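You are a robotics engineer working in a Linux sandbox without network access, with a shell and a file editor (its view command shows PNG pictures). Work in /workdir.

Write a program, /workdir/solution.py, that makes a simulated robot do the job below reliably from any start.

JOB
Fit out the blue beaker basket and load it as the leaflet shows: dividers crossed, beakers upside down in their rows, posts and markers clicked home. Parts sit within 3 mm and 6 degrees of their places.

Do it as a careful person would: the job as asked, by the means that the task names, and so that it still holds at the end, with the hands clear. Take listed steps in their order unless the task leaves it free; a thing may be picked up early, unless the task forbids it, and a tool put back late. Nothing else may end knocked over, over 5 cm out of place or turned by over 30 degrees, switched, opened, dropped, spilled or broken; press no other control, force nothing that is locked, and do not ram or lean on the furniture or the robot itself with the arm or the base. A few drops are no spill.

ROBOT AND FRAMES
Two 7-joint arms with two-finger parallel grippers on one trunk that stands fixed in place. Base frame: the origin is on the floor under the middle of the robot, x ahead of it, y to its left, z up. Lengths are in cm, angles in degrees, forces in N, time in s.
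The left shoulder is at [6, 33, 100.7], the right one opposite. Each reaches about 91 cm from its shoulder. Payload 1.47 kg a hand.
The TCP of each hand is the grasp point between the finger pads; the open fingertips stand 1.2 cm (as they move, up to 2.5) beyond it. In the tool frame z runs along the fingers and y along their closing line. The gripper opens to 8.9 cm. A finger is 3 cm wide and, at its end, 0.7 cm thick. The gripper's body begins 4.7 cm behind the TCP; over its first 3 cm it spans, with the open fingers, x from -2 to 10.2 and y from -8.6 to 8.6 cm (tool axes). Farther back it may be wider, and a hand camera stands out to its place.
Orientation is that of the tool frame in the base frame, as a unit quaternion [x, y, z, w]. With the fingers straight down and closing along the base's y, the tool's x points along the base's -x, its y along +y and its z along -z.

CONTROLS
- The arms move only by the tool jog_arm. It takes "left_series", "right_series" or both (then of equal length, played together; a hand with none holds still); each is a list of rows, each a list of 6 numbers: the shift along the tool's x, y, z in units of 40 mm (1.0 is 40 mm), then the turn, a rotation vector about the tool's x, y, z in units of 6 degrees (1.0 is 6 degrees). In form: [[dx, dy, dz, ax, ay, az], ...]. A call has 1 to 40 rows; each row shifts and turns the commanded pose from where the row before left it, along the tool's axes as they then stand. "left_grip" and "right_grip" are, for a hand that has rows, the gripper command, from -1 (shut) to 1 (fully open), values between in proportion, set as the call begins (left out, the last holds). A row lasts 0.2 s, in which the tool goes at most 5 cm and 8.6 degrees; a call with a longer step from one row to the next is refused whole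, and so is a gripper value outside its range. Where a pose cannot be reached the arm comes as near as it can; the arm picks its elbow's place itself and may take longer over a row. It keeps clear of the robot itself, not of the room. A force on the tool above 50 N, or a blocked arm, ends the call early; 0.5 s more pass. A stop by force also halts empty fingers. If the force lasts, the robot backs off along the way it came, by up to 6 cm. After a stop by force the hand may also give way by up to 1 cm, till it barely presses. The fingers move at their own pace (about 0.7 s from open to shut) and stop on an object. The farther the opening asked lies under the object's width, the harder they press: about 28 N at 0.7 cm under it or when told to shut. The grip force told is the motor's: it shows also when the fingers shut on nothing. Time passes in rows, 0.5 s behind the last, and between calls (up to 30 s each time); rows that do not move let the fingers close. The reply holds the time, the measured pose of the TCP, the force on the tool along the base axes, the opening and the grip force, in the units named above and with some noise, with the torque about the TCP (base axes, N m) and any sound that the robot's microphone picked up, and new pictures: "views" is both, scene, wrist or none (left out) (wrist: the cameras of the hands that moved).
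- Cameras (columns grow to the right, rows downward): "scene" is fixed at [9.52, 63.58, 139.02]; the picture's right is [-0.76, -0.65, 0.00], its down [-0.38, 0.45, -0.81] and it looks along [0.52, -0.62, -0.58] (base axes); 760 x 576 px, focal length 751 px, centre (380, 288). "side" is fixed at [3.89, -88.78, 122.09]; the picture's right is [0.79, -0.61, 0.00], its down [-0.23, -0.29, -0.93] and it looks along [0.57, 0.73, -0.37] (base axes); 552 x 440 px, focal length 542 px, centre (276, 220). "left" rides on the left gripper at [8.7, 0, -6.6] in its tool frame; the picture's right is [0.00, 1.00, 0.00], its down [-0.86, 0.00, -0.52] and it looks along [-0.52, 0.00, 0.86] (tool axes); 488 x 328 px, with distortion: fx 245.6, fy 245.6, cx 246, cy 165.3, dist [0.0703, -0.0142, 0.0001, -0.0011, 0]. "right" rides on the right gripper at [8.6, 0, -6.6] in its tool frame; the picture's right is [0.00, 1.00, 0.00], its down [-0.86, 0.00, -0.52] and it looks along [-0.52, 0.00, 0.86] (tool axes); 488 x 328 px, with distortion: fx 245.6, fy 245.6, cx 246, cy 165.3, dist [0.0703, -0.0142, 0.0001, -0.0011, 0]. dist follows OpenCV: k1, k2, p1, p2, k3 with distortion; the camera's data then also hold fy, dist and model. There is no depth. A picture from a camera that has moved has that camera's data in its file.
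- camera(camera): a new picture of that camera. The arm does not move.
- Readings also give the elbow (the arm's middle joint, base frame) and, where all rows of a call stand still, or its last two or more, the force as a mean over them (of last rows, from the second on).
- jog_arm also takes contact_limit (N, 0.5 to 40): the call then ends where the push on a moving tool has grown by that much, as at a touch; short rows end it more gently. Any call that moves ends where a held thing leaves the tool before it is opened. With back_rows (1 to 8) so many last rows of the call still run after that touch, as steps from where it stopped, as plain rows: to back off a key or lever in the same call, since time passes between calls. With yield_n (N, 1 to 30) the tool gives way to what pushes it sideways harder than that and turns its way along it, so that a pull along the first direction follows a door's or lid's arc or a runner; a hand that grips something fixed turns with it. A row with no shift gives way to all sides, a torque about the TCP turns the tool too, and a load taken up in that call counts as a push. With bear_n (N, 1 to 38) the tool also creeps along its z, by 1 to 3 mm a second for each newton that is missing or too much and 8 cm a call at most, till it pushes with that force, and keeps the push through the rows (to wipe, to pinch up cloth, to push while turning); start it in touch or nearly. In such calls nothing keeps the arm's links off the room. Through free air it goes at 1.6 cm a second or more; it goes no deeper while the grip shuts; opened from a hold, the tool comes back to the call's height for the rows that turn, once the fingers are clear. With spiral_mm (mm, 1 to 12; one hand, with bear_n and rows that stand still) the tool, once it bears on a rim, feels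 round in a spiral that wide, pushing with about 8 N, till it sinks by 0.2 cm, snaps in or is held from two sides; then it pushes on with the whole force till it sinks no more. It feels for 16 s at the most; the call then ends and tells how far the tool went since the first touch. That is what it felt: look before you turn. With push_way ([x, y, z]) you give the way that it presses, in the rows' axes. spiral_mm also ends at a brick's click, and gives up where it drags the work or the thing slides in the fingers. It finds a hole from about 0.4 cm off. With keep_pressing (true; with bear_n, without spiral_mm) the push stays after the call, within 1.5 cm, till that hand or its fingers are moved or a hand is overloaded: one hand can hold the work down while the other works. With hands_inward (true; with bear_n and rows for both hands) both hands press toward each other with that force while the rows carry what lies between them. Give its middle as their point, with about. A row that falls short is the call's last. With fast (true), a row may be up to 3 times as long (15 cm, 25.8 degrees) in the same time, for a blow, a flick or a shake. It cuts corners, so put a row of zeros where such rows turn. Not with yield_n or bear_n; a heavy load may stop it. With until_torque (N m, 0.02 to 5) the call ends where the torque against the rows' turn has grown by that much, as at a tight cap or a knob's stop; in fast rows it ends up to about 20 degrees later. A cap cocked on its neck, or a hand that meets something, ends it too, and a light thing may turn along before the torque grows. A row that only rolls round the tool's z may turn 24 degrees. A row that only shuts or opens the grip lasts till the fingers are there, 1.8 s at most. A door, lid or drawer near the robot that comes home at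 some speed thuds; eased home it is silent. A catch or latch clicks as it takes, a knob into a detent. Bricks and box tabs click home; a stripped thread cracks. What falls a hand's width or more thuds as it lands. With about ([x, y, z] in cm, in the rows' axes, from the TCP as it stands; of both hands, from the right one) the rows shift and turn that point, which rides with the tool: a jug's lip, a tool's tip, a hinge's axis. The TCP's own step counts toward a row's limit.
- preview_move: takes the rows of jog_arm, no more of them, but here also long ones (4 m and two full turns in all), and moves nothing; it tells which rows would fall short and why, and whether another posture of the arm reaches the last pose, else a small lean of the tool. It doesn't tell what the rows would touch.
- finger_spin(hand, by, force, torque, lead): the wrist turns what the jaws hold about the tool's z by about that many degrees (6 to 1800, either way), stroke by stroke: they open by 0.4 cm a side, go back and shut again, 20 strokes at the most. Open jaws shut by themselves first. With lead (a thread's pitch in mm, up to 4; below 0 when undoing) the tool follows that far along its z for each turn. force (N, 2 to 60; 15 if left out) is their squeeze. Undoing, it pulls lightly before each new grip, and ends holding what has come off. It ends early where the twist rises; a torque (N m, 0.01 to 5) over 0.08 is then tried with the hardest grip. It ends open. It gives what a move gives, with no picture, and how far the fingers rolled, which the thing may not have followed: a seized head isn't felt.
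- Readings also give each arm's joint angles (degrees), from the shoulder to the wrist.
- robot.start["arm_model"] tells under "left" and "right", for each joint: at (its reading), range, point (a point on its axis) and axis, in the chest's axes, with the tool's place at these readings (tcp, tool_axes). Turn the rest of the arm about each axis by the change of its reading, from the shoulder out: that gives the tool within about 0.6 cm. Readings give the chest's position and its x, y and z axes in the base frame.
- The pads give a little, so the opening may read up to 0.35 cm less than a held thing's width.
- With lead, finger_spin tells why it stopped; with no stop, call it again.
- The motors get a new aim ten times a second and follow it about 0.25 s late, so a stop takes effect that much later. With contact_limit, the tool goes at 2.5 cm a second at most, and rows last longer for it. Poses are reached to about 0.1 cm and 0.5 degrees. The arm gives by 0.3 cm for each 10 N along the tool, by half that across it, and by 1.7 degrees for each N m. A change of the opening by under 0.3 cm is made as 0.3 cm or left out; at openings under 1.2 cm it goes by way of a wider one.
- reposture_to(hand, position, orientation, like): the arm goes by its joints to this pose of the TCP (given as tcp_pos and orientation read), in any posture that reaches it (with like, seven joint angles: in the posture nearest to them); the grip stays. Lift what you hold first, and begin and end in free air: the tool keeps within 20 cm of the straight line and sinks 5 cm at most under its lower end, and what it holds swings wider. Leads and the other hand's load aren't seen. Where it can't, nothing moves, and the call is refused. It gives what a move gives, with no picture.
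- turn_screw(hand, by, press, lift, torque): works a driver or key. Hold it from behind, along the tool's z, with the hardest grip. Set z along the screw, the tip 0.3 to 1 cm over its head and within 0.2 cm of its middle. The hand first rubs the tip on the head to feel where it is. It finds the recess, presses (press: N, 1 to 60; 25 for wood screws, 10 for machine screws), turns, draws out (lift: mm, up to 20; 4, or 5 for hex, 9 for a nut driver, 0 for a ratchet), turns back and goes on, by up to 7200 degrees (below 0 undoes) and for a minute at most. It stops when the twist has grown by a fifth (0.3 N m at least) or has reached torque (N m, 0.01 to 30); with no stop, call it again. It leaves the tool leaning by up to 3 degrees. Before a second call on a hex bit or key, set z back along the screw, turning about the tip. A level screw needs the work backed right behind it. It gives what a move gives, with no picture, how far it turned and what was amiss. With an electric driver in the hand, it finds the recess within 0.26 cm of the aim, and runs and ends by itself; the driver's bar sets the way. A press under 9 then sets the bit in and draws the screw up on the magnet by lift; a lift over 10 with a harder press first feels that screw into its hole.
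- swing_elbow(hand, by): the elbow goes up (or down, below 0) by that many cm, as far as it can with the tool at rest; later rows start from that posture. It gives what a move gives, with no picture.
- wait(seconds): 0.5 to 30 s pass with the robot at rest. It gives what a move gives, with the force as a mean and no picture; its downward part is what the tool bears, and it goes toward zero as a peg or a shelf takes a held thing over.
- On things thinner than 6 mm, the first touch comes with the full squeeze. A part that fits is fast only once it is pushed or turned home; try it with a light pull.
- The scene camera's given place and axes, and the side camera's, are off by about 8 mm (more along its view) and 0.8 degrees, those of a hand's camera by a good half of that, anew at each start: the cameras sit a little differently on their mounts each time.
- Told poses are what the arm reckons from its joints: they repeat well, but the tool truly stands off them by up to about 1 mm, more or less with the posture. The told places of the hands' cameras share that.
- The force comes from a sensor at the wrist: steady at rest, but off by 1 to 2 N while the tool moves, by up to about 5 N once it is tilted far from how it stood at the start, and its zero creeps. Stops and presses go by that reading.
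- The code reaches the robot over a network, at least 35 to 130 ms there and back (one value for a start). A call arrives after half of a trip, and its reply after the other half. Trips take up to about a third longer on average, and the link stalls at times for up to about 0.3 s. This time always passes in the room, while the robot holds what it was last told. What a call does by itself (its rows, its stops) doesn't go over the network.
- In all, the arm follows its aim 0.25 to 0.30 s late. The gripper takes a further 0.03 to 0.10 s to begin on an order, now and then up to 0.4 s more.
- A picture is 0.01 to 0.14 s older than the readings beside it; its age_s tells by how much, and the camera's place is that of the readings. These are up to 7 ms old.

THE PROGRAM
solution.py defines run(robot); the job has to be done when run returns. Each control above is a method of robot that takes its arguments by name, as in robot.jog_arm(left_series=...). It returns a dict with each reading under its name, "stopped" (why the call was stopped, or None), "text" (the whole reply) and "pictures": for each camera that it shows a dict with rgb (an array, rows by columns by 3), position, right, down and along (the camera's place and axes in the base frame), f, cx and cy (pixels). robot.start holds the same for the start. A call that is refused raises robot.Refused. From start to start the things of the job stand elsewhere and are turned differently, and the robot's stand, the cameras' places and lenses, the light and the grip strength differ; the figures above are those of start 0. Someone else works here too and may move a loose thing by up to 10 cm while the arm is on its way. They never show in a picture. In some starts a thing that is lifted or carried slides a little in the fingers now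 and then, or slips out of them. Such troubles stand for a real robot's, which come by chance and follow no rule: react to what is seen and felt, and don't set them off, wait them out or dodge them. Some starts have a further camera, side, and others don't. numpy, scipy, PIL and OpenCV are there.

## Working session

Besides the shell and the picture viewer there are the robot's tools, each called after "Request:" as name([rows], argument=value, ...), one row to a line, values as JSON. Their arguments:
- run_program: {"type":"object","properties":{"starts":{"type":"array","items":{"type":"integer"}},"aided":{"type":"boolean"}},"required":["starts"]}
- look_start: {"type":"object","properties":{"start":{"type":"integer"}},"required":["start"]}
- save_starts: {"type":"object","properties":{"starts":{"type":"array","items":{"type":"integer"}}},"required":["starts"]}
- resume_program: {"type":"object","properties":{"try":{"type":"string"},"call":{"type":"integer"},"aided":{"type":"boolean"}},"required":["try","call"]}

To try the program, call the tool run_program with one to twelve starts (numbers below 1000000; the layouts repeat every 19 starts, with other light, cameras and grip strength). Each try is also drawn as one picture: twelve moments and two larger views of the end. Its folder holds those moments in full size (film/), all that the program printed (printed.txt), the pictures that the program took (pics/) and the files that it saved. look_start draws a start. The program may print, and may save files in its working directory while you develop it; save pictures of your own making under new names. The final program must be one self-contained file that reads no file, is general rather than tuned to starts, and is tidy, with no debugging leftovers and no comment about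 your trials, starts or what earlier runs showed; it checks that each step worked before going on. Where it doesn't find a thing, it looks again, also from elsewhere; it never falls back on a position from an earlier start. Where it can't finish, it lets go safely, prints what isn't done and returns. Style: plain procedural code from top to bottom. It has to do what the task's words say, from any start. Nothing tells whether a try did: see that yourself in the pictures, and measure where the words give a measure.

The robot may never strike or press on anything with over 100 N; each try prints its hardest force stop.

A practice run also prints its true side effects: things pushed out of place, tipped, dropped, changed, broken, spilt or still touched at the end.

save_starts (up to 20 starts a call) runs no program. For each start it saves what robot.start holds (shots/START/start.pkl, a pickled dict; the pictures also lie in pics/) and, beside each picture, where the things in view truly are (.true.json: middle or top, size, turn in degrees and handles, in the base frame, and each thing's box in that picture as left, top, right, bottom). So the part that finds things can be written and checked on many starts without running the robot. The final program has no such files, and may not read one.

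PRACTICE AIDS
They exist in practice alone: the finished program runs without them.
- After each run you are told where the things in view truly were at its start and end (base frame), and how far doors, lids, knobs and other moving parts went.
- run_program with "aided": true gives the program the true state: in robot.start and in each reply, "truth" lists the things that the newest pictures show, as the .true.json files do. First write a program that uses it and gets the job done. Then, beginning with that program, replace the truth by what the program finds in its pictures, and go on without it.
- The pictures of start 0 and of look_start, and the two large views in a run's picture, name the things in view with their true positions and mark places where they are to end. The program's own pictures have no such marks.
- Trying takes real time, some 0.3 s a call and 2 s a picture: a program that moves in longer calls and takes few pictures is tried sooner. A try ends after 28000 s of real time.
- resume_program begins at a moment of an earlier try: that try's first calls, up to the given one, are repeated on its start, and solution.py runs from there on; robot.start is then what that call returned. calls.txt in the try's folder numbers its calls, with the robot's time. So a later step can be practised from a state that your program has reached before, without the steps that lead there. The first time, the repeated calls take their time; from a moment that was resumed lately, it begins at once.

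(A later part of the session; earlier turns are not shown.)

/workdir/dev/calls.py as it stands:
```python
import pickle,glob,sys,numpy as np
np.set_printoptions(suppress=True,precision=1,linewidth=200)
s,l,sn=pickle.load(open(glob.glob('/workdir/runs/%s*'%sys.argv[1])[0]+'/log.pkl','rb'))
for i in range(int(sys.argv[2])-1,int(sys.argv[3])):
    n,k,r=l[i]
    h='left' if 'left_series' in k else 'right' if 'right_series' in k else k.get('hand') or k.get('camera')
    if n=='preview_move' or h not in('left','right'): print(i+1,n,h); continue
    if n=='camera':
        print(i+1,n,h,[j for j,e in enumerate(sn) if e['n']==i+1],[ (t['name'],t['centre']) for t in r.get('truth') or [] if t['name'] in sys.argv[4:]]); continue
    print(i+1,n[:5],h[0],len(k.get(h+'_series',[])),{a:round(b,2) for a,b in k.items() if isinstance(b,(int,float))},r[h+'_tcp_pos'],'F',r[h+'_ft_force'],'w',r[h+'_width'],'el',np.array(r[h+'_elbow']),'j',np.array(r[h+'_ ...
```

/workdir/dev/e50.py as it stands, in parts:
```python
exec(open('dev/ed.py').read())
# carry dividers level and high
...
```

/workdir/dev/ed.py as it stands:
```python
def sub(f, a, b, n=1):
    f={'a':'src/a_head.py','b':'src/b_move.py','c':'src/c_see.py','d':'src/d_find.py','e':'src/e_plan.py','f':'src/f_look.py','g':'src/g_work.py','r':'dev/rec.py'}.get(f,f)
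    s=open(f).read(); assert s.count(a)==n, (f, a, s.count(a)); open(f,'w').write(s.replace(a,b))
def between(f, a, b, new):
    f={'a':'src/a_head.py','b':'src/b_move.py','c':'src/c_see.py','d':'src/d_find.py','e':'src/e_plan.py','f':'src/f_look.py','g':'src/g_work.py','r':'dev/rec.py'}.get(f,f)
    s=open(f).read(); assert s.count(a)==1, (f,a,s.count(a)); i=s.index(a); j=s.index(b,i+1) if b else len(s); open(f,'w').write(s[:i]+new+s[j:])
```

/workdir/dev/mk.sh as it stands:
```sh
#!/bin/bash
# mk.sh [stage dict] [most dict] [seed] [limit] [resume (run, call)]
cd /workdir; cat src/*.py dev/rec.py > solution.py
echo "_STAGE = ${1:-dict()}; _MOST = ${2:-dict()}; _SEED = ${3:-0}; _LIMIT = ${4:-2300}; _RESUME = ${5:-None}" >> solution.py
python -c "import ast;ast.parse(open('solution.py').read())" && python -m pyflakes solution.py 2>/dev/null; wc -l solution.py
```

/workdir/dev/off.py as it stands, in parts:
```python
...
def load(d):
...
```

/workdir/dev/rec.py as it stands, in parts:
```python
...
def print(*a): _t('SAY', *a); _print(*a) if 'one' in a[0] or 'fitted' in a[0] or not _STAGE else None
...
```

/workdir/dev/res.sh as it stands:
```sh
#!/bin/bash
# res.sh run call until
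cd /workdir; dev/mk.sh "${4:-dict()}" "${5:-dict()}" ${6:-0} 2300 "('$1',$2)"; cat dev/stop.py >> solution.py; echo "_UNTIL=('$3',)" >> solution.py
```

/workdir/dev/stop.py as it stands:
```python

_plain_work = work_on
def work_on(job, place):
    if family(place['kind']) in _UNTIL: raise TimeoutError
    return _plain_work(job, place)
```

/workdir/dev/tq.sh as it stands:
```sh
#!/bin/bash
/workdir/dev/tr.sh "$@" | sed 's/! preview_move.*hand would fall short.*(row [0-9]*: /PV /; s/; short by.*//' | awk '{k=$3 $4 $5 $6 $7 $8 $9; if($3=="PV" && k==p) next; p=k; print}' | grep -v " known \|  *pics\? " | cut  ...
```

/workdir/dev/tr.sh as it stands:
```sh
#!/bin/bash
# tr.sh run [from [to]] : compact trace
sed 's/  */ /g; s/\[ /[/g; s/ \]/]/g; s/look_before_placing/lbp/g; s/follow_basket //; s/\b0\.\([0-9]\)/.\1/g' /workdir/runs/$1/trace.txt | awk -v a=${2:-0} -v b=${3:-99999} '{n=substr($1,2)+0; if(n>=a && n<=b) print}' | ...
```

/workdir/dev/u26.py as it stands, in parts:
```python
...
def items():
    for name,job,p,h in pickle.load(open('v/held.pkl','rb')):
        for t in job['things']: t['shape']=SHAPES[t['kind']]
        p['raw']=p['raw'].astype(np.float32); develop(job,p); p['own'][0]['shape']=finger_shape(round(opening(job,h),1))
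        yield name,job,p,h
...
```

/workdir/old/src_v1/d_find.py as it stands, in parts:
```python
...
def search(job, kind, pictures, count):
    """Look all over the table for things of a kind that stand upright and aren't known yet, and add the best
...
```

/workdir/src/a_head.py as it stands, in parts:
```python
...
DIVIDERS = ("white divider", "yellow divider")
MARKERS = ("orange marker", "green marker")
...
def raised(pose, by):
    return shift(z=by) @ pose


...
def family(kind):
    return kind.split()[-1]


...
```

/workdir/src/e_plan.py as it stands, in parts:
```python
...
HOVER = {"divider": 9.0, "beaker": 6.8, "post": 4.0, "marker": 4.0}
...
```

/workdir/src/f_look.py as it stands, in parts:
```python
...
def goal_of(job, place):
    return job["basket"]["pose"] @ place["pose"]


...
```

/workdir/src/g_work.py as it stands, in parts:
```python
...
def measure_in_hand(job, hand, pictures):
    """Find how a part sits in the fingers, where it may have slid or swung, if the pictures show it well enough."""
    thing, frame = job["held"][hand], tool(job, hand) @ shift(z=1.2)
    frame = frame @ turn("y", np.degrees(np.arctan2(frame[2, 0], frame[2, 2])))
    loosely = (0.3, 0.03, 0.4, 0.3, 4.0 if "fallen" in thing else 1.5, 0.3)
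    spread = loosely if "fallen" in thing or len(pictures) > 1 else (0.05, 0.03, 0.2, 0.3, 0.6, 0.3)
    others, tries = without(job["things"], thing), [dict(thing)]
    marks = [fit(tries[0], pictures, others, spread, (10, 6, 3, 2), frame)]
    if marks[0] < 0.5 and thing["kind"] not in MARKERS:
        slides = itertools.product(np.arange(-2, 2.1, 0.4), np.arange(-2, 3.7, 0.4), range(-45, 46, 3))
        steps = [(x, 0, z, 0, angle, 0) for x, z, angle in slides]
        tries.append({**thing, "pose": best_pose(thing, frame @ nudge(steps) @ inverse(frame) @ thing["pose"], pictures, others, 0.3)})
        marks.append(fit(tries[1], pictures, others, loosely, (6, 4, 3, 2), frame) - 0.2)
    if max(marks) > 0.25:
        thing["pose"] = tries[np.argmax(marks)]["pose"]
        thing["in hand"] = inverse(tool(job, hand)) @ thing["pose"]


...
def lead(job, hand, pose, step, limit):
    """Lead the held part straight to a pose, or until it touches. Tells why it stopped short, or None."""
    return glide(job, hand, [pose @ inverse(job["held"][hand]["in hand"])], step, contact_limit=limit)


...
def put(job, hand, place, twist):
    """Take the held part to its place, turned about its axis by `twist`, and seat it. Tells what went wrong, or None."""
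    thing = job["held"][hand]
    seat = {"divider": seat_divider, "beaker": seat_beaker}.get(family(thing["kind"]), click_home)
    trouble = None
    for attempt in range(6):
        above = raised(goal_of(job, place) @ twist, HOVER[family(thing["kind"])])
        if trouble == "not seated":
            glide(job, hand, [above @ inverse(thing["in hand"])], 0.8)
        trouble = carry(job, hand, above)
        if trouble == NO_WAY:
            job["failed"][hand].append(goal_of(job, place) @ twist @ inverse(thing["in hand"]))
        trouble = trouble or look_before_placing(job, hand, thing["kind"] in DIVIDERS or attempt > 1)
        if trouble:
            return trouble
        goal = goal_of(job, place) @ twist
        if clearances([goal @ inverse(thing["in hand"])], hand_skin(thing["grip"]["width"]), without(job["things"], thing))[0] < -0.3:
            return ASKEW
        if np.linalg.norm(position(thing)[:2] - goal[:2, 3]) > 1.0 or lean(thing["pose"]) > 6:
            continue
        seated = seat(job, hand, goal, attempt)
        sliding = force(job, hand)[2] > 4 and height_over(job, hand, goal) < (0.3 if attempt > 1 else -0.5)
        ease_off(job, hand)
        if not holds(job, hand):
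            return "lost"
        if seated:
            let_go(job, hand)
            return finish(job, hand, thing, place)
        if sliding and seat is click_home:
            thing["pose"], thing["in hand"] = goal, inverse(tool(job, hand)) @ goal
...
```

```bash
cd /workdir && python - <<'E'
import glob,re,collections
C=collections.Counter(); offs=collections.defaultdict(list)
for d in sorted(glob.glob('runs/01[6-9]_*')+glob.glob('runs/020_*')):
    kind=None; first=False
    for line in open(d+'/trace.txt'):
        m=re.search(r'TAKE (.*?) (left|right) tilt',line)
        if m: kind=m.group(1); kind=kind if 'div' in kind else kind.split()[-1]; first=True
        m=re.search(r'SEAT (True|False) off \[(.*?)\]',line)
        if m:
            C[kind,first,m.group(1)]+=1
            if m.group(1)=='False': offs[kind].append((d[9:],[round(float(x),2) for x in m.group(2).split()]))
            first=False
for k in sorted(C): print(k,C[k])
for k,v in offs.items(): print(k,v[:14])
E
```

```text
('beaker', False, 'True') 1
('beaker', True, 'False') 1
('beaker', True, 'True') 346
('marker', False, 'False') 9
('marker', False, 'True') 15
('marker', True, 'False') 24
('marker', True, 'True') 43
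('post', False, 'False') 38
('post', False, 'True') 54
('post', True, 'False') 77
('post', True, 'True') 57
('white divider', False, 'False') 5
('white divider', False, 'True') 3
('white divider', True, 'False') 4
('white divider', True, 'True') 68
('yellow divider', False, 'False') 1
('yellow divider', False, 'True') 15
('yellow divider', True, 'False') 15
('yellow divider', True, 'True') 55
post [('start57', [0.04, -0.21, 2.36]), ('start64', [0.06, -0.07, 2.07]), ('start64', [-0.08, 0.05, 1.99]), ('start64', [0.01, -0.08, 2.29]), ('start67', [0.06, -0.16, 2.43]), ('start93', [0.12, 0.25, 2.42]), ('start93', [0.12, -0.05, 2.23]), ('start93', [0.02, -0.1, 2.34]), ('start93', [-0.03, -0.08, 2.29]), ('start93', [0.1, 0.0, 2.42]), ('start93', [0.04, 0.09, 2.37]), ('start94', [0.05, 0.07, 2.41]), ('start94', [-0.0, 0.07, 2.33]), ('start94', [-0.03, 0.19, 2.33])]
white divider [('start64', [0.37, -0.23, 4.6]), ('start103', [0.15, -0.19, 3.67]), ('start104', [0.26, -0.13, 4.45]), ('start107', [0.01, -0.04, 3.79]), ('start107', [0.07, -0.62, 3.74]), ('start107', [-0.04, -0.35, 3.81]), ('start107', [0.08, -0.29, 3.79]), ('start107', [0.02, -0.51, 3.8]), ('start107', [0.04, -0.49, 3.79])]
yellow divider [('start64', [-0.05, -0.09, 1.42]), ('start31', [0.16, 0.11, 3.77]), ('start36', [-0.04, -0.08, 1.78]), ('start43', [0.22, 0.04, 1.24]), ('start44', [0.15, 0.17, 3.87]), ('start44', [-0.06, 0.04, 0.38]), ('start76', [0.05, 0.13, 3.65]), ('start26', [0.04, 0.2, 2.81]), ('start27', [0.12, 0.16, 3.85]), ('start27', [0.05, 0.1, 3.81]), ('start34', [0.37, 0.04, 3.18]), ('start49', [0.13, 0.05, 3.72]), ('start102', [0.29, 0.04, 2.98]), ('start103', [0.08, 0.14, 3.83])]
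marker [('start67', [0.01, 0.01, 0.91]), ('start87', [0.06, -0.15, 1.02]), ('start87', [0.06, 0.02, 0.99]), ('start87', [0.02, -0.11, 0.94]), ('start93', [-0.05, 0.06, 0.92]), ('start93', [-0.0, -0.02, 0.92]), ('start31', [0.17, -0.09, 0.96]), ('start36', [0.04, -0.11, 0.95]), ('start43', [0.05, 0.05, 0.9]), ('start76', [0.25, -0.04, 0.91]), ('start76', [0.04, 0.0, 1.0]), ('start28', [0.15, -0.16, 0.95]), ('start33', [-0.01, 0.03, 0.94]), ('start34', [-0.02, 0.03, 0.91])]
beaker [('start23', [0.06, 0.05, 0.76])]
```

```bash
cd /workdir && python - <<'E'
import glob,re,numpy as np
P=[];Q=[]
for d in sorted(glob.glob('runs/01[6-9]_*')+glob.glob('runs/020_*')):
    prev=None
    for line in open(d+'/trace.txt'):
        m=re.search(r'glide lead [lr] (\d+) (STOP)? ?err \[(.*?)\]',line)
        if m:
            e=[float(x) for x in m.group(3).split()]
            if prev and prev[0]=='4' and m.group(1)=='3' and not prev[1]: P.append(prev[2][:2]+e[:2])
            if prev and prev[0]=='7' and m.group(1)=='5' and not prev[1]: Q.append(prev[2][:2]+e[:2])
            prev=(m.group(1),m.group(2),e)
        else: prev=None
for P in (np.array(P),np.array(Q)):
    print(len(P),'rms first',np.sqrt((P[:,:2]**2).mean(0)),'second',np.sqrt((P[:,2:]**2).mean(0)),'diff',np.sqrt(((P[:,2:]-P[:,:2])**2).mean(0)), 'mean',P.mean(0))
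E
grep -h -B6 "SEAT False" runs/018_start2[678]/trace.txt | grep -v "pic \|rim" | sed 's/  */ /g' | cut -c1-150 | head -40
```

```text
588 rms first [0.07235471 0.05839986] second [0.06287878 0.05296803] diff [0.04879326 0.04310445] mean [-0.02192177  0.01234694  0.00442177 -0.00369048]
142 rms first [0.07476724 0.06960148] second [0.06541848 0.06952049] diff [0.04515232 0.0372657 ] mean [-0.02732394 -0.01274648  0.00232394  0.00626761]
[113 192s] grip r 0.29 22.8
[120 200s] fit follow_basket basket q 0.85 [ 0.04 -0.25 0. 0. 0. 0.26] T [-0.05 -0.01 -0.01] tilt 0/0
[123 201s] fit measure_in_hand yellow divider q 0.91 [ 0.12 -0.01 -0.32 0.01 -0.61 0.31] T [-0.03 0.04 0.14] tilt 0/1
[124 205s] glide lead r 7 STOP err [0.01 0.18 2.01] F [ 0.4 -0.1 -0.6] w 0.29
[124 205s] SEAT False off [0.04 0.2 2.81] F [ 0.4 -0.1 -0.6] []
--
[445 685s] fit take post q 0.84 [ 0.09 -0.14 0. 0. 0. -0. ] 
[447 690s] grip l 1.89 26.4
[452 696s] fit follow_basket basket q 0.75 [-0.01 0.03 0. 0. 0. -0.05] T [ 0.03 -0.08 -0.01] tilt 0/0
[452 696s] fit measure_in_hand post q 0.70 [-0.01 0.01 0.06 0.14 0.23 -0. ] 
[453 699s] glide lead l 10 STOP err [ 0.08 -0.04 1.99] F [-0.4 1.3 -0.9] w 1.89
[453 699s] SEAT False off [0.04 0.01 2.29] F [-0.4 1.3 -0.9] []
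--
[470 719s] fit take post q 0.80 [ 0.15 -0.34 0. 0. 0. 0. ] 
[472 724s] grip l 1.89 26.0
[479 733s] fit follow_basket basket q 0.73 [-0.03 0.02 0. 0. 0. 0.01] T [ 0.05 -0.08 -0.01] tilt 0/0
[479 733s] fit measure_in_hand post q 0.69 [-0.01 0.01 0.02 0.13 0.21 -0. ] 
[480 736s] glide lead l 10 STOP err [-0.01 -0.05 1.95] F [-0.6 0.7 0. ] w 1.89
[480 736s] SEAT False off [-0.01 -0.06 2.25] F [-0.6 0.7 0. ] []
--
[496 754s] fit take post q 0.77 [ 0.22 -0.18 0. 0. 0. 0. ] T [ 0.07 -0.05 -0.02] tilt 0/0
[498 759s] grip l 1.89 25.6
[503 763s] fit follow_basket basket q 0.74 [-0.01 -0.09 0. 0. 0. -0.02] T [-0.06 -0.03 -0.01] tilt 0/0
[503 763s] fit measure_in_hand post q 0.81 [-0.02 -0.02 0.05 -0.21 0.54 0.01] T [-0.01 -0.12 -0.04] tilt 1/1
[504 766s] glide lead l 10 STOP err [ 0.14 -0.04 2.08] F [-0.6 0.6 -0.1] w 1.89
[504 766s] SEAT False off [0.13 0.02 2.38] F [-0.6 0.6 -0.1] []
--
[112 192s] grip r 0.29 25.1
[119 200s] fit follow_basket basket q 0.89 [-0.02 -0.29 0. 0. 0. 0.13] T [-0.04 -0.04 -0.02] tilt 0/0
[122 202s] fit measure_in_hand yellow divider q 0.90 [ 0.04 0.03 0.16 0.12 -0.36 0.26] T [-0.11 -0.03 0.17] tilt 0/0
[123 205s] glide lead r 7 STOP err [0.09 0.16 3.05] F [ 0. -0.4 -0.2] w 0.29
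[123 205s] SEAT False off [0.12 0.16 3.85] F [ 0. -0.4 -0.2] []
--
[144 230s] grip r 0.29 25.1
[151 239s] fit follow_basket basket q 0.86 [-0.03 -0.07 0. 0. 0. -0.13] T [-0.06 0.03 -0.02] tilt 0/0
[154 240s] fit measure_in_hand yellow divider q 0.84 [ 0.05 0.02 0.1 0.13 -0.06 0.11] T [-0.1 -0.02 0.16] tilt 1/1
[155 243s] glide lead r 7 STOP err [0.07 0.09 3.01] F [-0.3 -0.1 -0.3] w 0.29
[155 243s] SEAT False off [0.05 0.1 3.81] F [-0.3 -0.1 -0.3] []
--
[382 566s] fit take post q 0.83 [-0.04 0.02 0. 0. 0. -0. ] 
```

```bash
cd /workdir && cat > dev/e51.py <<'E'
exec(open('dev/ed.py').read())
sub('g','''    trouble = None
    for attempt in range(6):
        above = raised(goal_of(job, place) @ twist, HOVER[family(thing["kind"])])
''','''    hover, trouble = HOVER[family(thing["kind"])], None
    for attempt in range(6):
        above = raised(goal_of(job, place) @ twist, hover)
''')
sub('g','''        seated = seat(job, hand, goal, attempt)
''','''        lead(job, hand, raised(goal, hover - 0.7), 0.4, 4)
        seated = seat(job, hand, goal, attempt)
''')
E
python dev/e51.py; dev/tq.sh 020_start107 100 175 | cut -c1-150 | head -60
```

```text
[101 215s] .73 [60.5 -30. 75.] [.98 .19 -.01] T [.05 .1 .14] tilt 91/91
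[101 215s] .73 [60.5 -30. 75.] [.98 .19 -.01] T [.05 .1 .14] tilt 91/91
[101 215s] .73 [60.5 -30. 75.] [-.98 -.19 .02] T [.06 .1 .14] tilt 91/89
[101 215s] openings 12.14 [.98 .19 -.01]
[101 215s] openings -1.80 [-.98 -.19 .01]
[101 215s] settled [60.45 -30. 75.04] [.98 .19 -.01] T [.05 .1 .14] tilt 91/91
[101 215s] WORK white divider 2
[101 215s] TAKE white divider left tilt 23->23 yaw -79->-79 w 5.4 cost 3.8(1.3) from [60.5 -30. 75.] to relay
[110 248s] fit take white divider q .88 [-.05 -.1 -0. -.02 .04 .01] T [0. -0. .14] tilt 91/91
[111 252s] glide take l 4 STOP err [.02 -.12 .36] F [.1 0. 1.8] w 6.72
[112 254s] grip l 5.4 28.0
[113 256s] PASS False (np.float64(.0), array([-7.46, -1.85, 2.7]), array([-0. , 0. , 3.75]))
[122 270s] fit measure_in_hand white divider q .91 [.21 -0. -.44 -.38 -.51 -.79] T [-.33 -.07 .05] tilt 45/45
[124 275s] grip r .32 24.7
[129 287s] done hand_over None
[132 293s] fit basket q .85 [.02 .09 0. 0. 0. -.03] T [.01 .18 .06] tilt 0/0
[135 302s] fit measure_in_hand white divider q .91 [-.28 .01 .09 .02 .12 -.09] T [.06 .17 .16] tilt 0/0
[136 304s] glide lead r 4 err [.06 .09 -.1] F [.2 -.7 -.1] w .28
[137 305s] glide lead r 4 err [.02 .07 -.12] F [.1 -.7 -.2] w .32
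[138 307s] glide lead r 4 err [.07 .05 -.06] F [.4 -2.7 -.2] w .28
[139 308s] glide lead r 4 err [.07 .13 -.09] F [.2 -.9 -.2] w .28
[140 311s] glide lead r 7 err [.06 .08 -.05] F [.3 -.9 -.2] w .28
[141 313s] glide lead r 5 STOP err [.09 .09 .6] F [-.3 -1.1 .4] w .28
[141 313s] SEAT True off [.09 .19 .1] F [-.3 -1.1 .4] []
[143 315s] done put None
[143 315s] WORK white divider 1
[143 315s] TAKE white divider right tilt 0->0 yaw 106->90 w .3 cost 1.3(.0) from [47.3 -41.7 77.4] to [58.2 -4.8 74.6]
[152 323s] fit take white divider q .87 [-.28 -.08 0. 0. 0. -.87] T [.53 -1.67 .13] tilt 0/0
[154 329s] grip r .28 24.3
[161 338s] fit basket q .85 [.11 .17 0. 0. 0. .07] T [.02 .05 .06] tilt 0/0
[164 339s] fit measure_in_hand white divider q .51 [-.15 .01 .04 -.06 .22 -.07] T [-.02 -1.79 .15] tilt 0/0
[165 341s] glide lead r 4 err [-.04 .01 -.03] F [0. -1. -.6] w .28
[166 342s] glide lead r 4 err [-.03 -.01 -.1] F [-.1 -1.1 -.5] w .28
[167 344s] glide lead r 4 err [-.01 -.04 -.09] F [-.1 -1.1 -.7] w .28
[168 345s] glide lead r 4 STOP err [-0. -.02 .47] F [-.4 -.8 1.] w .28
[168 345s] SEAT False off [.01 -.04 3.79] F [-.4 -.8 1.] []
[171 347s] fit basket q .82 [-.05 .03 0. 0. 0. -.04] T [-.03 .08 .06] tilt 0/0
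[174 348s] fit measure_in_hand white divider q .51 [.04 .01 -.03 .11 -.11 -.02] T [.02 -1.76 .11] tilt 1/1
[175 350s] glide lead r 4 err [-.01 -.19 -.1] F [-.1 -1.4 -.5] w .28
```

```bash
cd /workdir && python - <<'E'
import glob,re,numpy as np,collections
R=collections.defaultdict(list)
for d in sorted(glob.glob('runs/01[3-9]_*')+glob.glob('runs/020_*')):
    for line in open(d+'/trace.txt'):
        m=re.search(r'\[(\d+) .*fit (measure_in_hand|take) (.*?) q ([\d.]+) \[(.*?)\] T \[(.*?)\]',line)
        if m:
            k=m.group(3); k=k if 'beaker' in k else k.split()[-1]
            R[m.group(2),k].append((float(m.group(4)),np.linalg.norm([float(x) for x in m.group(6).split()]),d[5:],int(m.group(1))))
for k,v in sorted(R.items()):
    a=np.array([x[:2] for x in v]); g=a[:,1]<.4
    print(k,len(v),'good q',np.percentile(a[g,0],[0,1,5,50]).round(2),'bad',[(x[0],round(x[1],1),x[2],x[3]) for x in v if x[1]>=.5][:9])
E
```

```text
('measure_in_hand', 'divider') 228 good q [0.65 0.66 0.71 0.88] bad [(0.51, np.float64(1.8), '020_start107', 164), (0.51, np.float64(1.8), '020_start107', 174), (0.5, np.float64(1.8), '020_start107', 185), (0.52, np.float64(1.8), '020_start107', 195), (0.5, np.float64(1.8), '020_start107', 205), (0.33, np.float64(3.3), '020_start107', 205), (0.51, np.float64(1.8), '020_start107', 215)]
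('measure_in_hand', 'post') 177 good q [0.34 0.56 0.64 0.76] bad [(0.62, np.float64(0.7), '018_start23', 430), (0.69, np.float64(0.7), '018_start23', 436), (0.48, np.float64(2.1), '018_start26', 430), (0.32, np.float64(1.2), '019_start102', 447), (0.38, np.float64(2.4), '019_start102', 447), (0.37, np.float64(1.2), '019_start102', 457), (0.33, np.float64(2.2), '019_start102', 457), (0.37, np.float64(1.3), '019_start102', 467), (0.26, np.float64(2.4), '019_start102', 467)]
('measure_in_hand', 'red beaker') 162 good q [0.54 0.56 0.62 0.78] bad [(0.68, np.float64(0.6), '015_start75', 180), (0.57, np.float64(0.6), '020_start108', 238)]
('measure_in_hand', 'steel beaker') 154 good q [0.57 0.68 0.71 0.79] bad [(0.75, np.float64(0.5), '015_start75', 491)]
('measure_in_hand', 'white beaker') 187 good q [0.36 0.41 0.47 0.67] bad [(0.21, np.float64(3.1), '014_start14', 261), (0.36, np.float64(1.2), '015_start74', 341), (0.17, np.float64(0.6), '015_start74', 363), (0.2, np.float64(1.4), '015_start75', 297), (0.18, np.float64(1.3), '015_start75', 315), (0.2, np.float64(1.3), '015_start75', 333), (0.18, np.float64(1.4), '015_start75', 351), (0.22, np.float64(0.9), '015_start75', 371), (0.19, np.float64(1.2), '015_start75', 393)]
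('take', 'divider') 204 good q [0.65 0.71 0.8  0.89] bad [(0.84, np.float64(1.0), '015_start75', 50), (0.5, np.float64(0.5), '016_start67', 51), (0.68, np.float64(1.0), '019_start102', 181), (0.87, np.float64(1.8), '020_start107', 152)]
('take', 'post') 102 good q [0.56 0.67 0.73 0.8 ] bad [(0.71, np.float64(0.6), '018_start23', 421), (0.73, np.float64(0.5), '020_start104', 426), (0.14, np.float64(0.7), '020_start108', 548)]
('take', 'red beaker') 166 good q [0.6  0.65 0.76 0.91] bad [(0.91, np.float64(0.5), '015_start75', 172), (0.05, np.float64(3.3), '016_start94', 200), (0.07, np.float64(3.2), '017_start43', 192)]
('take', 'steel beaker') 159 good q [0.48 0.51 0.56 0.74] bad [(0.72, np.float64(0.5), '015_start75', 483), (0.11, np.float64(10.9), '018_start23', 308)]
('take', 'white beaker') 174 good q [0.49 0.52 0.56 0.84] bad [(0.06, np.float64(3.2), '015_start75', 211), (0.84, np.float64(0.6), '015_start75', 289)]
```

```bash
cd /workdir && cat > dev/e52.py <<'E'
exec(open('dev/ed.py').read())
sub('g','''    if marks[0] < 0.5 and thing["kind"] not in MARKERS:''','''    if marks[0] < (0.62 if thing["kind"] in DIVIDERS else 0.5) and thing["kind"] not in MARKERS:''')
E
python dev/e52.py; dev/tr.sh 019_start102 432 490 | cut -c1-150 | grep -v "rim\|fit basket" | head -50;  dev/tr.sh 018_start23 415 445 | cut -c1-150 | grep -v "rim\|fit basket"
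```

```text
[439 714s] pic 69 left lbp
[439 714s] fit measure_in_hand post q .68 [-.01 .03 .04 .29 .29 .03] T [.02 -0. -.04] tilt 1/1
[440 716s] STAGED WEAK 1.7840755753757545 1.77 .0
[441 720s] glide lead l 10 err [.02 .14 -.03] F [0. -1. 2.2] w 1.88
[442 721s] glide click_home l err [.07 .16 .11] F [0. -1. 2.6] w 1.88
[443 722s] glide click_home l err [0. .18 .04] F [.2 -1.1 2.4] w 1.88
[444 724s] glide click_home l err [-.01 .17 .05] F [.1 -1.3 2.1] w 1.88
[444 724s] SEAT False off [.04 .07 -1.] F [.1 -1.3 2.1] []
[447 726s] pic 70 left lbp
[447 726s] fit measure_in_hand post q .32 [0. -.01 -.02 -.14 -.02 -.01] T [-.04 .07 -1.23] tilt 0/0
[447 726s] fit measure_in_hand post q .38 [.28 .02 -.11 .16 -.91 0.] T [.03 .03 -2.44] tilt 0/34
[448 730s] glide lead l 10 err [-.01 .14 -.06] F [.2 -1.1 .3] w 1.88
[449 731s] glide click_home l err [-.02 .19 -.12] F [.2 -1.2 .2] w 1.88
[450 733s] glide click_home l err [-.01 .17 -.06] F [-.1 -1.1 .2] w 1.88
[451 734s] glide click_home l err [.04 .19 .04] F [.3 -1.2 1.] w 1.88
[451 734s] SEAT False off [.06 .07 -1.01] F [.3 -1.2 1.] []
[454 736s] pic 71 left lbp
[457 742s] pic 72 right lbp
[457 742s] fit measure_in_hand post q .37 [.12 .01 .02 .01 -.61 .02] T [.08 -.05 -1.2] tilt 1/1
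[457 742s] fit measure_in_hand post q .33 [-.06 -.01 -.07 -.16 .41 -.12] T [.54 -1.41 -1.63] tilt 1/42
[458 746s] glide lead l 10 err [-.08 .12 0.] F [-.2 -1. -.1] w 1.88
[459 748s] glide click_home l err [-.06 .16 .02] F [.1 -1.3 0.] w 1.88
[460 749s] glide click_home l err [-.05 .24 0.] F [.1 -.9 .1] w 1.88
[461 750s] glide click_home l err [-.02 .16 .06] F [.2 -.8 .5] w 1.88
[461 750s] SEAT False off [-0. .03 -.98] F [.2 -.8 .5] []
[464 752s] pic 73 left lbp
[467 754s] pic 74 right lbp
[467 754s] fit measure_in_hand post q .37 [.09 0. -.12 -.03 -.46 .01] T [.05 -.16 -1.29] tilt 2/1
[467 754s] fit measure_in_hand post q .26 [-.06 -.03 .16 -.14 -.32 -.12] T [.7 -2.04 -1.09] tilt 2/45
[468 758s] glide lead l 10 err [.01 .19 .08] F [.1 -1.1 .1] w 1.88
[469 759s] glide click_home l err [.02 .23 .06] F [.3 -1.1 -.2] w 1.88
[470 761s] glide click_home l err [-.02 .23 .12] F [.5 -1.4 .9] w 1.88
[471 762s] glide click_home l err [-.01 .26 .14] F [.5 -1.8 .9] w 1.88
[471 762s] SEAT False off [.04 .12 -.91] F [.5 -1.8 .9] []
[475 767s] pic 75 left lbp
[478 768s] pic 76 right lbp
[478 768s] fit measure_in_hand post q .30 [.18 0. -.75 .01 -.37 0.] T [.18 -.22 -2.05] tilt 3/0
[478 768s] fit measure_in_hand post q .45 [-.13 0. -.03 0. .41 -0.] T [.5 -1.1 -1.9] tilt 3/42
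[479 771s] glide lead l 10 err [-.01 -.12 -.07] F [0. -1.2 -.1] w 1.88
[480 773s] glide click_home l err [-.03 -.03 -.05] F [0. -1.3 -.1] w 1.88
[481 774s] glide click_home l err [.03 -.07 .03] F [-.1 -1. -.2] w 1.88
[482 776s] glide click_home l err [-.01 -.03 -.02] F [.7 -.7 -.2] w 1.88
[482 776s] SEAT False off [.01 -.2 -1.06] F [.7 -.7 -.2] []
[485 778s] pic 77 left lbp
[488 779s] pic 78 right lbp
[488 779s] fit measure_in_hand post q .31 [-.09 .02 -.2 .13 -.75 .04] T [.14 -.2 -2.24] tilt 2/1
[488 779s] fit measure_in_hand post q .47 [.12 0. .06 -.07 -.58 -.03] 
[489 783s] glide lead l 10 err [-.09 -.02 -.01] F [.2 -.9 -.1] w 1.88
[490 784s] glide click_home l err [-.06 .02 -.11] F [.1 -1.3 -.1] w 1.88
[421 676s] pic 67 left take
[421 676s] fit take post q .71 [-.1 .34 0. 0. 0. -0.] T [-.4 .5 -.03] tilt 0/0
[423 682s] grip l 1.88 28.0
[430 693s] pic 68 left lbp
[430 693s] fit measure_in_hand post q .62 [.02 -.01 .39 -.07 -.24 -0.] T [.08 .59 .3] tilt 1/0
[431 696s] glide lead l 10 STOP err [.13 .02 2.57] F [.4 .2 .2] w 1.88
[431 696s] SEAT False off [.13 -.01 2.87] F [.4 .2 .2] []
[436 700s] pic 69 left lbp
[436 700s] fit measure_in_hand post q .69 [-0. -.02 .01 -.14 .05 -.01] T [-.03 .58 .39] tilt 0/0
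[437 703s] glide lead l 10 STOP err [-.01 -.01 2.59] F [.7 .1 .4] w 1.88
[437 703s] SEAT False off [-0. .01 2.89] F [.7 .1 .4] []
[442 707s] pic 70 left lbp
[445 716s] pic 71 right lbp
[445 716s] fit measure_in_hand post q .65 [.44 .01 -.28 .05 .04 .01] T [0. .18 .11] tilt 0/0
```

```bash
cd /workdir && dev/res.sh 020_start110 383 marker
```

```text
2239 solution.py
```

Request:
resume_program(try="020_start110", call=383, aided=true)

```text
start 110: the program ran to its end; ended at 810 s after 135 calls; force stops 0; side effects: none; picture: runs/025_start110/film.png
truly, at the start (base frame, cm): beaker basket middle [51.8, 5.0, 76.2], turned -90.0 degrees; yellow divider middle [48.6, -30.5, 77.3], turned -105.0 degrees; white divider middle [44.7, -29.5, 77.3], turned -105.0 degrees; yellow divider middle [40.8, -28.5, 77.3], turned -105.0 degrees; white divider middle [37.0, -27.4, 77.3], turned -105.0 degrees; red beaker middle [57.9, 34.3, 79.2], turned 88.0 degrees; red beaker middle [48.9, 43.0, 79.2], turned 88.0 degrees; red beaker middle [66.9, 25.5, 79.2], turned 88.0 degrees; white beaker middle [48.5, 26.0, 78.7], turned 88.0 degrees; white beaker middle [67.3, 42.5, 78.7], turned 88.0 degrees; white beaker middle [58.1, 42.8, 78.7], turned 88.0 degrees; steel beaker middle [67.1, 34.0, 78.2], turned 88.0 degrees; steel beaker middle [57.7, 25.8, 78.2], turned 88.0 degrees; steel beaker middle [48.7, 34.5, 78.2], turned 88.0 degrees; stacking post middle [37.4, 44.7, 79.1], turned 89.0 degrees; stacking post middle [37.4, 40.5, 79.1], turned 89.0 degrees
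truly, at the end (base frame, cm): beaker basket middle [51.6, 5.1, 76.2], turned -89.0 degrees; yellow divider middle [52.1, 1.1, 77.2], turned 1.0 degrees; white divider middle [48.0, 5.0, 77.2], turned -89.0 degrees; yellow divider middle [52.0, 9.0, 77.2], turned 1.0 degrees; white divider middle [56.0, 5.1, 77.2], turned -89.0 degrees; red beaker middle [60.0, -2.9, 79.3], turned 46.0 degrees; red beaker middle [60.0, 5.2, 79.3], turned 49.0 degrees; red beaker middle [60.0, 13.2, 79.3], turned 79.0 degrees; white beaker middle [52.0, -3.0, 78.8], turned 59.0 degrees; white beaker middle [51.9, 13.1, 78.8], turned 64.0 degrees; white beaker middle [52.0, 5.1, 78.8], turned 49.0 degrees; steel beaker middle [43.8, 13.0, 78.3], turned 59.0 degrees; steel beaker middle [44.0, -3.0, 78.3], turned 44.0 degrees; steel beaker middle [44.0, 5.0, 78.3], turned 50.0 degrees; stacking post middle [65.3, -7.9, 80.5], turned -51.0 degrees; stacking post middle [38.7, 18.1, 80.5], turned 50.0 degrees
halted
cpu 10 real 198 pics 16
```

```bash
cd /workdir && dev/tq.sh 025_start110 | grep -v "fit basket" | head -70; dev/res.sh 020_start109 638 marker
```

```text
[383 0s] WORK post 3
[383 0s] TAKE post left tilt 4->4 yaw -150->-150 w 1.9 cost 3.7(.3) from [40.3 46.3 76.2] to relay
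[389 625s] fit take post q .81 [-.01 .02 .05 -.36 .69 .02] T [-0. .04 .08] tilt 108/109
[391 631s] grip l 1.89 21.4
[392 632s] PASS False (np.float64(3.2), array([1.11, 0. , 4.1]), array([1.08, .62, 9.96]))
[399 645s] fit measure_in_hand post q .83 [-0. 0. -.03 -.02 -.99 -.06] T [-0. .07 .02] tilt 66/68
[401 650s] grip r 1.89 21.8
[406 657s] done hand_over None
[412 665s] fit measure_in_hand post q .71 [-.06 -.04 .15 -.61 -.27 -.04] T [.01 .09 .13] tilt 2/1
[413 666s] glide lead r 4 err [-.05 0. -.15] F [-.6 -.6 -.5] w 1.89
[414 669s] glide lead r 10 err [-.04 -.06 -.02] F [-.1 0. 2.5] w 1.89
[415 671s] glide click_home r err [.03 -.05 .42] F [-.7 -1.1 8.5] w 1.89
[416 672s] glide click_home r err [.05 0. .86] F [-2.8 -.9 15.4] w 1.89
[417 674s] ! jog_arm {'heard': 'snap'}
[417 674s] glide click_home r err [.12 .01 1.22] F [-4.3 -2.8 19.5] w 1.89
[417 674s] SEAT True off [.03 -.07 .18] F [-4.3 -2.8 19.5] ['snap']
[420 677s] done put None
[420 677s] WORK post 1
[420 677s] TAKE post left tilt 0->0 yaw 80->71 w 1.9 cost .3(.0) from [37.3 32.1 79.1] to [64.9 18.4 76.]
[430 691s] fit take post q .72 [.01 -.05 0. 0. 0. 0.] 
[432 696s] grip l 1.89 22.0
[437 702s] fit measure_in_hand post q .65 [.01 -.01 .04 -.06 -.05 -0.] 
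[438 704s] glide lead l 4 err [-.07 0. -.12] F [.1 -.2 -.1] w 1.89
[439 707s] glide lead l 10 err [-.06 -.05 -.12] F [0. -.2 .6] w 1.89
[440 708s] glide click_home l err [-0. -.07 .31] F [-1.6 .4 6.5] w 1.89
[441 710s] glide click_home l err [.06 -.1 .75] F [-2.7 1. 11.6] w 1.89
[442 711s] ! jog_arm {'heard': 'snap'}
[442 711s] glide click_home l err [.11 -.12 1.1] F [-3.3 .3 16.9] w 1.89
[442 711s] SEAT True off [.01 -.09 .05] F [-3.3 .3 16.9] ['snap']
[445 715s] done put None
[445 715s] WORK post 1
[445 715s] TAKE post left tilt 0->0 yaw 90->31 w 1.9 cost .5(.0) from [37.3 36.3 79.1] to [38.9 -8.2 76.]
[451 720s] fit take post q .81 [-.01 .09 0. 0. 0. -0.] 
[453 726s] grip l 1.89 21.9
[460 734s] fit measure_in_hand post q .65 [-.01 -.01 -.14 -.09 .18 -0.] 
[461 735s] glide lead l 4 err [-.02 -.07 .01] F [.1 -.2 -.1] w 1.89
[462 738s] glide lead l 10 STOP err [.07 -.07 1.83] F [.1 -.2 -.1] w 1.89
[462 738s] SEAT False off [.05 -.09 2.13] F [.1 -.2 -.1] []
[465 739s] fit measure_in_hand post q .67 [.01 .01 -0. .1 0. 0.] 
[466 740s] glide lead l 4 err [-.05 -.01 0.] F [.2 -.1 -.3] w 1.89
[467 742s] glide lead l 10 STOP err [.03 -0. 1.81] F [.4 .4 .4] w 1.89
[467 742s] SEAT False off [.01 -.02 2.11] F [.4 .4 .4] []
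[473 749s] fit measure_in_hand post q .79 [-.07 .01 .17 .05 .07 -0.] 
[474 751s] glide lead l 4 err [-.1 -.02 .04] F [0. -.1 -.1] w 1.89
[475 754s] glide lead l 10 err [-.09 -.01 .02] F [.2 -.1 -.1] w 1.89
[476 755s] glide click_home l err [-.05 -.07 .29] F [-1. 1.6 5.8] w 1.89
[477 756s] glide click_home l err [-.02 -.1 .73] F [-1.7 1.7 12.] w 1.89
[478 758s] ! jog_arm {'heard': 'snap'}
[478 758s] glide click_home l err [.06 -.16 1.08] F [-2.4 5.4 18.6] w 1.89
[478 758s] SEAT True off [.02 -.08 .03] F [-2.4 5.4 18.6] ['snap']
[481 762s] done put None
[481 762s] WORK post 1
[481 762s] TAKE post left tilt 0->0 yaw 100->61 w 1.9 cost .2(.0) from [37.4 40.5 79.1] to [38.6 18.1 76.]
[489 773s] fit take post q .82 [-.12 .05 0. 0. 0. 0.] T [-.01 .03 -.02] tilt 0/0
[491 778s] grip l 1.89 21.7
[497 784s] fit measure_in_hand post q .67 [-.01 -0. -.02 -.08 .25 0.] T [-0. .05 -.08] tilt 0/0
[498 785s] glide lead l 4 err [.17 -.01 -.16] F [.2 -.2 0.] w 1.89
[499 787s] glide lead l 10 STOP err [.1 .02 1.92] F [-.8 .2 .9] w 1.89
[499 787s] SEAT False off [.07 .06 2.22] F [-.8 .2 .9] []
[502 788s] fit measure_in_hand post q .72 [-0. .01 .02 .03 .15 0.] T [.01 .03 -.09] tilt 0/0
[503 789s] glide lead l 4 err [.02 .02 .02] F [.1 0. .1] w 1.89
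[504 791s] glide lead l 10 STOP err [0. -.01 1.9] F [.1 -.2 -.1] w 1.89
[504 791s] SEAT False off [.03 .02 2.2] F [.1 -.2 -.1] []
[510 797s] fit measure_in_hand post q .85 [-.1 0. .18 .04 -.18 -0.] T [-.07 -.05 .09] tilt 0/0
[511 798s] glide lead l 4 err [-.01 .01 .04] F [.2 -.1 0.] w 1.89
[512 800s] glide lead l 10 STOP err [-.01 -0. 2.15] F [-.5 .1 .6] w 1.89
[513 804s] ! jog_arm {'stopped': 'it sank and bears again, or is held from two sides', 'the left tool went since the first touch': '[-.07, -.01, -2.17]'}
[514 805s] glide click_home l err [.04 -.03 .44] F [-3.4 1.4 10.2] w 1.89
[515 807s] ! jog_arm {'heard': 'snap'}
[515 807s] glide click_home l err [.12 -.08 .81] F [-7.2 2.1 20.4] w 1.89
2239 solution.py
```

Request:
resume_program(try="020_start109", call=638, aided=true)

```text
start 109: the program ran to its end; ended at 1850 s after 325 calls; force stops 0; side effects: corner post on the floor; picture: runs/026_start109/film.png
truly, at the start (base frame, cm): beaker basket middle [56.8, 0.0, 76.2], turned -90.0 degrees; yellow divider middle [52.0, -35.1, 77.3], turned -79.0 degrees; white divider middle [48.1, -35.8, 77.3], turned -79.0 degrees; yellow divider middle [44.2, -36.6, 77.3], turned -79.0 degrees; white divider middle [40.2, -37.3, 77.3], turned -79.0 degrees; red beaker middle [61.8, 29.2, 79.2], turned 89.0 degrees; red beaker middle [52.7, 37.9, 79.2], turned 89.0 degrees; red beaker middle [70.8, 20.5, 79.2], turned 89.0 degrees; white beaker middle [52.4, 20.9, 78.7], turned 89.0 degrees; white beaker middle [71.1, 37.5, 78.7], turned 89.0 degrees; white beaker middle [61.9, 37.7, 78.7], turned 89.0 degrees; steel beaker middle [71.0, 29.0, 78.2], turned 89.0 degrees; steel beaker middle [61.6, 20.7, 78.2], turned 89.0 degrees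; steel beaker middle [52.6, 29.4, 78.2], turned 89.0 degrees; stacking post middle [42.7, 39.5, 79.1], turned 90.0 degrees; stacking post middle [42.7, 35.3, 79.1], turned 90.0 degrees
truly, at the end (base frame, cm): beaker basket middle [57.2, 0.3, 76.2], turned -90.0 degrees; yellow divider middle [57.6, 4.3, 77.2], turned 0.0 degrees; white divider middle [61.6, 0.3, 77.2], turned -90.0 degrees; yellow divider middle [57.5, -3.7, 77.2], turned 0.0 degrees; white divider middle [45.3, -26.5, 76.2], turned -78.0 degrees; red beaker middle [65.7, 0.5, 79.3], turned 59.0 degrees; red beaker middle [65.7, 8.5, 79.3], turned 59.0 degrees; red beaker middle [65.6, -7.7, 79.3], turned 74.0 degrees; white beaker middle [57.7, -7.7, 78.8], turned 70.0 degrees; white beaker middle [57.5, 8.3, 78.8], turned 59.0 degrees; white beaker middle [57.7, 0.4, 78.8], turned 50.0 degrees; steel beaker middle [49.4, 8.3, 78.3], turned 61.0 degrees; steel beaker middle [49.6, -7.8, 78.3], turned 55.0 degrees; steel beaker middle [49.5, 0.3, 78.3], turned 65.0 degrees; stacking post middle [44.5, -13.0, 80.5], turned 31.0 degrees; stacking post middle [42.5, 35.0, 1.0], turned 94.0 degrees
post: not where it was seen
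post: out of reach
post: out of reach
post: out of reach
post: out of reach
halted
cpu 96 real 540 pics 72
```

```bash
cd /workdir && dev/tr.sh 026_start109 638 760 | grep -v "fit basket\| known \|rim" | cut -c1-160 | head -50; python dev/calls.py 026_start109 639 652
```

```text
[638 0s] WORK post 3
[638 0s] TAKE post left tilt 7->7 yaw 89->89 w 1.9 cost 3.1(1.4) from [47.4 33.2 75.1] to relay
[644 1176s] pic 0 left take
[644 1176s] fit take post q .13 [.33 .07 0. .05 -.01 -.09] 
[644 1176s] TROUBLE take not where it was seen
[644 1176s] SAY post: not where it was seen
[644 1176s] FORGET recover post [47.7 33.2 75.1]
[650 1188s] glide follow r err [.21 -.15 1.62] F [-.4 -.3 -.3] w 3.16
[662 1207s] pics look_again [1, 2, 3, 4]
[673 1232s] pics look_around [5, 6, 7]
[673 1232s] upright post 1
[673 1232s] fallen post pics [5, 6, 7, 1, 2, 3, 4] near [47.7 33.2 75.1] 22
[673 1232s] .05 [42.8 34.1 84.] [.03 -.02 1.] 
[673 1232s] .05 [42.7 33.6 83.2] [-.01 -.06 1.] 
[673 1232s] .05 [42.8 34.2 84.2] [.04 -.03 1.] 
[690 1261s] pics look_again [8, 9, 10, 11, 12]
[690 1261s] upright post 1
[690 1261s] fallen post pics [5, 6, 7, 1, 2, 3, 4, 8, 9, 10, 11, 12] near [47.7 33.2 75.1] 200
[690 1261s] .46 [68.6 -18.4 77.5] [-.12 .71 .69] 
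[690 1261s] .37 [69. -19.8 78.2] [-.24 -.73 -.64] 
[690 1261s] .32 [68.5 -19.3 78.6] [.29 .74 .61] 
[700 1294s] glide follow l err [.02 .12 -.41] F [.7 .1 0.] w 3.2
[710 1317s] glide follow r err [.1 -.07 .37] F [-.3 -.1 -.2] w 3.16
[711 1317s] pics look_around [13, 14, 15, 16]
[711 1317s] fallen post pics [13, 14, 15, 16, 2, 3] near [68.6 -18.4 77.5] 11.0
[711 1317s] .54 [68.8 -20. 76.8] [-.35 .51 .79] 
[711 1317s] .54 [68.6 -19.3 77.9] [.28 -.54 -.79] 
[711 1317s] .54 [68.5 -19.2 78.] [.28 -.54 -.79] 
[711 1317s] settled [68.81 -20.04 76.79] [-.35 .51 .79] 
[711 1317s] WORK post 4
[711 1317s] SAY post: out of reach
[711 1317s] FORGET recover post [68.8 -20. 76.8]
[725 1344s] pics look_again [17, 18, 19, 20]
[739 1373s] pics look_around [21, 22, 23, 24]
[739 1373s] upright post 1
[739 1373s] fallen post pics [21, 22, 23, 24, 17, 18, 19, 20] near [68.8 -20. 76.8] 22
[739 1373s] .42 [67. -19.2 76.3] [-.76 .54 .37] 
[739 1373s] .41 [67. -19.2 76.3] [-.76 .54 .37] 
[739 1373s] .41 [68.4 -18.3 79.4] [.45 -.6 -.67] 
[758 1427s] pics look_around [25, 26, 27, 28]
[758 1427s] fallen post pics [25, 26, 27, 28, 24, 18] near [67. -19.2 76.3] 11.0
[758 1427s] .44 [67. -19.2 76.3] [.46 -.63 -.63] 
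[758 1427s] .43 [66.9 -19. 76.5] [-.76 .53 .38] 
[758 1427s] .42 [66.9 -19. 76.5] [-.76 .53 .37] 
[758 1427s] settled [66.99 -19.17 76.33] [.46 -.63 -.63] 
[758 1427s] WORK post 7
[758 1427s] TAKE post left tilt 0->0 yaw 80->21 w 1.9 cost .5(.0) from [42.6 39.5 79.1] to [44.5 -13. 76.]
639 jog_a l 1 {'left_grip': -0.28} [49.11, 32.57, 88.46] F [0.2, 0.1, 0.3] w 3.2 el [ 10.7  32.9 130.1] j [ -7  -1   8 132   0  48 -19]  
640 preview_move left
641 jog_a l 16 {} [46.15, 34.97, 88.12] F [0.1, -0.1, 0.2] w 3.2 el [  5.8  32.4 130.5] j [ -9 -10   6 146   3  36 -97]  
642 jog_a l 2 {} [46.22, 34.9, 83.91] F [0.9, -0.2, 0.5] w 3.2 el [  8.9  32.9 130.3] j [ -9  -4   6 148   3  28 -97]  
643 preview_move left
644 camera left [0] []
645 preview_move left
646 jog_a l 2 {} [46.18, 34.91, 89.89] F [0.6, 0.1, 0.1] w 3.2 el [  4.7  32.3 130.4] j [ -8 -12   5 144   3  40 -97]  
647 jog_a l 2 {} [46.13, 34.86, 93.88] F [0.1, 0.0, 0.5] w 3.2 el [  2.7  32.  130.3] j [ -8 -16   5 141   3  47 -96]  
648 jog_a l 8 {} [33.0, 46.98, 104.6] F [0.7, 0.1, 0.0] w 3.2 el [ -5.7  28.7 127.7] j [-21 -34  -4 135  -2  79 -92]  
649 preview_move right
650 jog_a r 24 {} [53.16, 1.36, 104.24] F [-0.4, -0.3, -0.3] w 3.16 el [ 21.7 -23.5 124.2] j [  30   27    3   66    6   91 -121]  
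651 camera right [1] []
652 preview_move right
```

```bash
cd /workdir && dev/tr.sh 020_start109 580 650 | grep -v "fit basket\| known \|rim" | cut -c1-160 | head -40; python - <<'E'
import pickle
s,l,sn=pickle.load(open('/workdir/runs/020_start109/log.pkl','rb'))
print([(i,e['n']) for i,e in enumerate(sn) if 585<e['n']<650])
E
```

```text
[580 1048s] done put None
[580 1048s] WORK post 1
[580 1048s] TAKE post left tilt 0->0 yaw -60->-110 w 1.9 cost .5(.0) from [42.6 35.3 79.1] to [44.4 -13.1 76.]
[586 1054s] pic 104 left take
[586 1054s] fit take post q .83 [.12 -.09 0. 0. 0. 0.] T [-.04 -.07 -.02] tilt 0/0
[588 1060s] grip l 1.87 27.7
[595 1067s] grip l .0 22.8
[595 1067s] STAGED DROP post [43.2 29.3 86.1]
[595 1067s] glide follow l STOP err [-1.09 42.36 0.] F [.1 .1 .2] w .0
[595 1067s] travel carry left the held thing left the tool [44.37 -13.16 87.29]
[595 1067s] TROUBLE put lost
[595 1067s] SAY post: lost
[597 1069s] FORGET recover post [43.2 29.3 86.1]
[615 1103s] pics look_again [105, 106, 107, 108]
[627 1132s] pics look_around [109, 110, 111]
[627 1132s] upright post 1
[627 1132s] fallen post pics [109, 110, 111, 105, 106, 107, 108] near [43.2 29.3 86.1] 22
[627 1132s] .71 [47.3 33.1 75.1] [-.02 -1. .01] T [-.06 .04 .09] tilt 90/89
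[627 1132s] .71 [47.3 33.1 75.1] [-.02 -1. .01] T [-.06 .04 .09] tilt 90/89
[627 1132s] .71 [47.3 33.1 75.1] [-.02 -1. .01] T [-.06 .04 .09] tilt 90/89
[638 1161s] pics look_around [112, 113, 114]
[638 1161s] fallen post pics [112, 113, 114, 109, 110, 111] near [47.3 33.1 75.1] 11.0
[638 1161s] .70 [47.4 33.2 75.1] [-.02 -1. .02] T [-.01 .05 .1] tilt 90/89
[638 1161s] .69 [47.4 33.1 75.1] [-.02 -1. 0.] T [-0. .04 .06] tilt 90/90
[638 1161s] .69 [47.4 33.1 75.] [-.02 -1. 0.] T [0. .04 .05] tilt 90/90
[638 1161s] settled [47.39 33.15 75.1] [-.02 -1. .02] T [-.01 .05 .1] tilt 90/89
[638 1161s] WORK post 2
[638 1161s] TAKE post left tilt 7->7 yaw 89->89 w 1.9 cost 2.9(1.4) from [47.4 33.2 75.1] to relay
[644 1183s] pic 115 left take
[644 1183s] fit take post q .73 [.03 -.05 .03 .72 -.01 .13] T [.01 0. .13] tilt 90/90
[646 1193s] grip l 2.18 27.7
[647 1195s] PASS False (np.float64(.6), array([2.28, 0. , 2.72]), array([-0. , 0. , 8.2]))
[(104, 586), (105, 603), (106, 606), (107, 612), (108, 615), (109, 621), (110, 624), (111, 627), (112, 632), (113, 635), (114, 638), (115, 644)]
```

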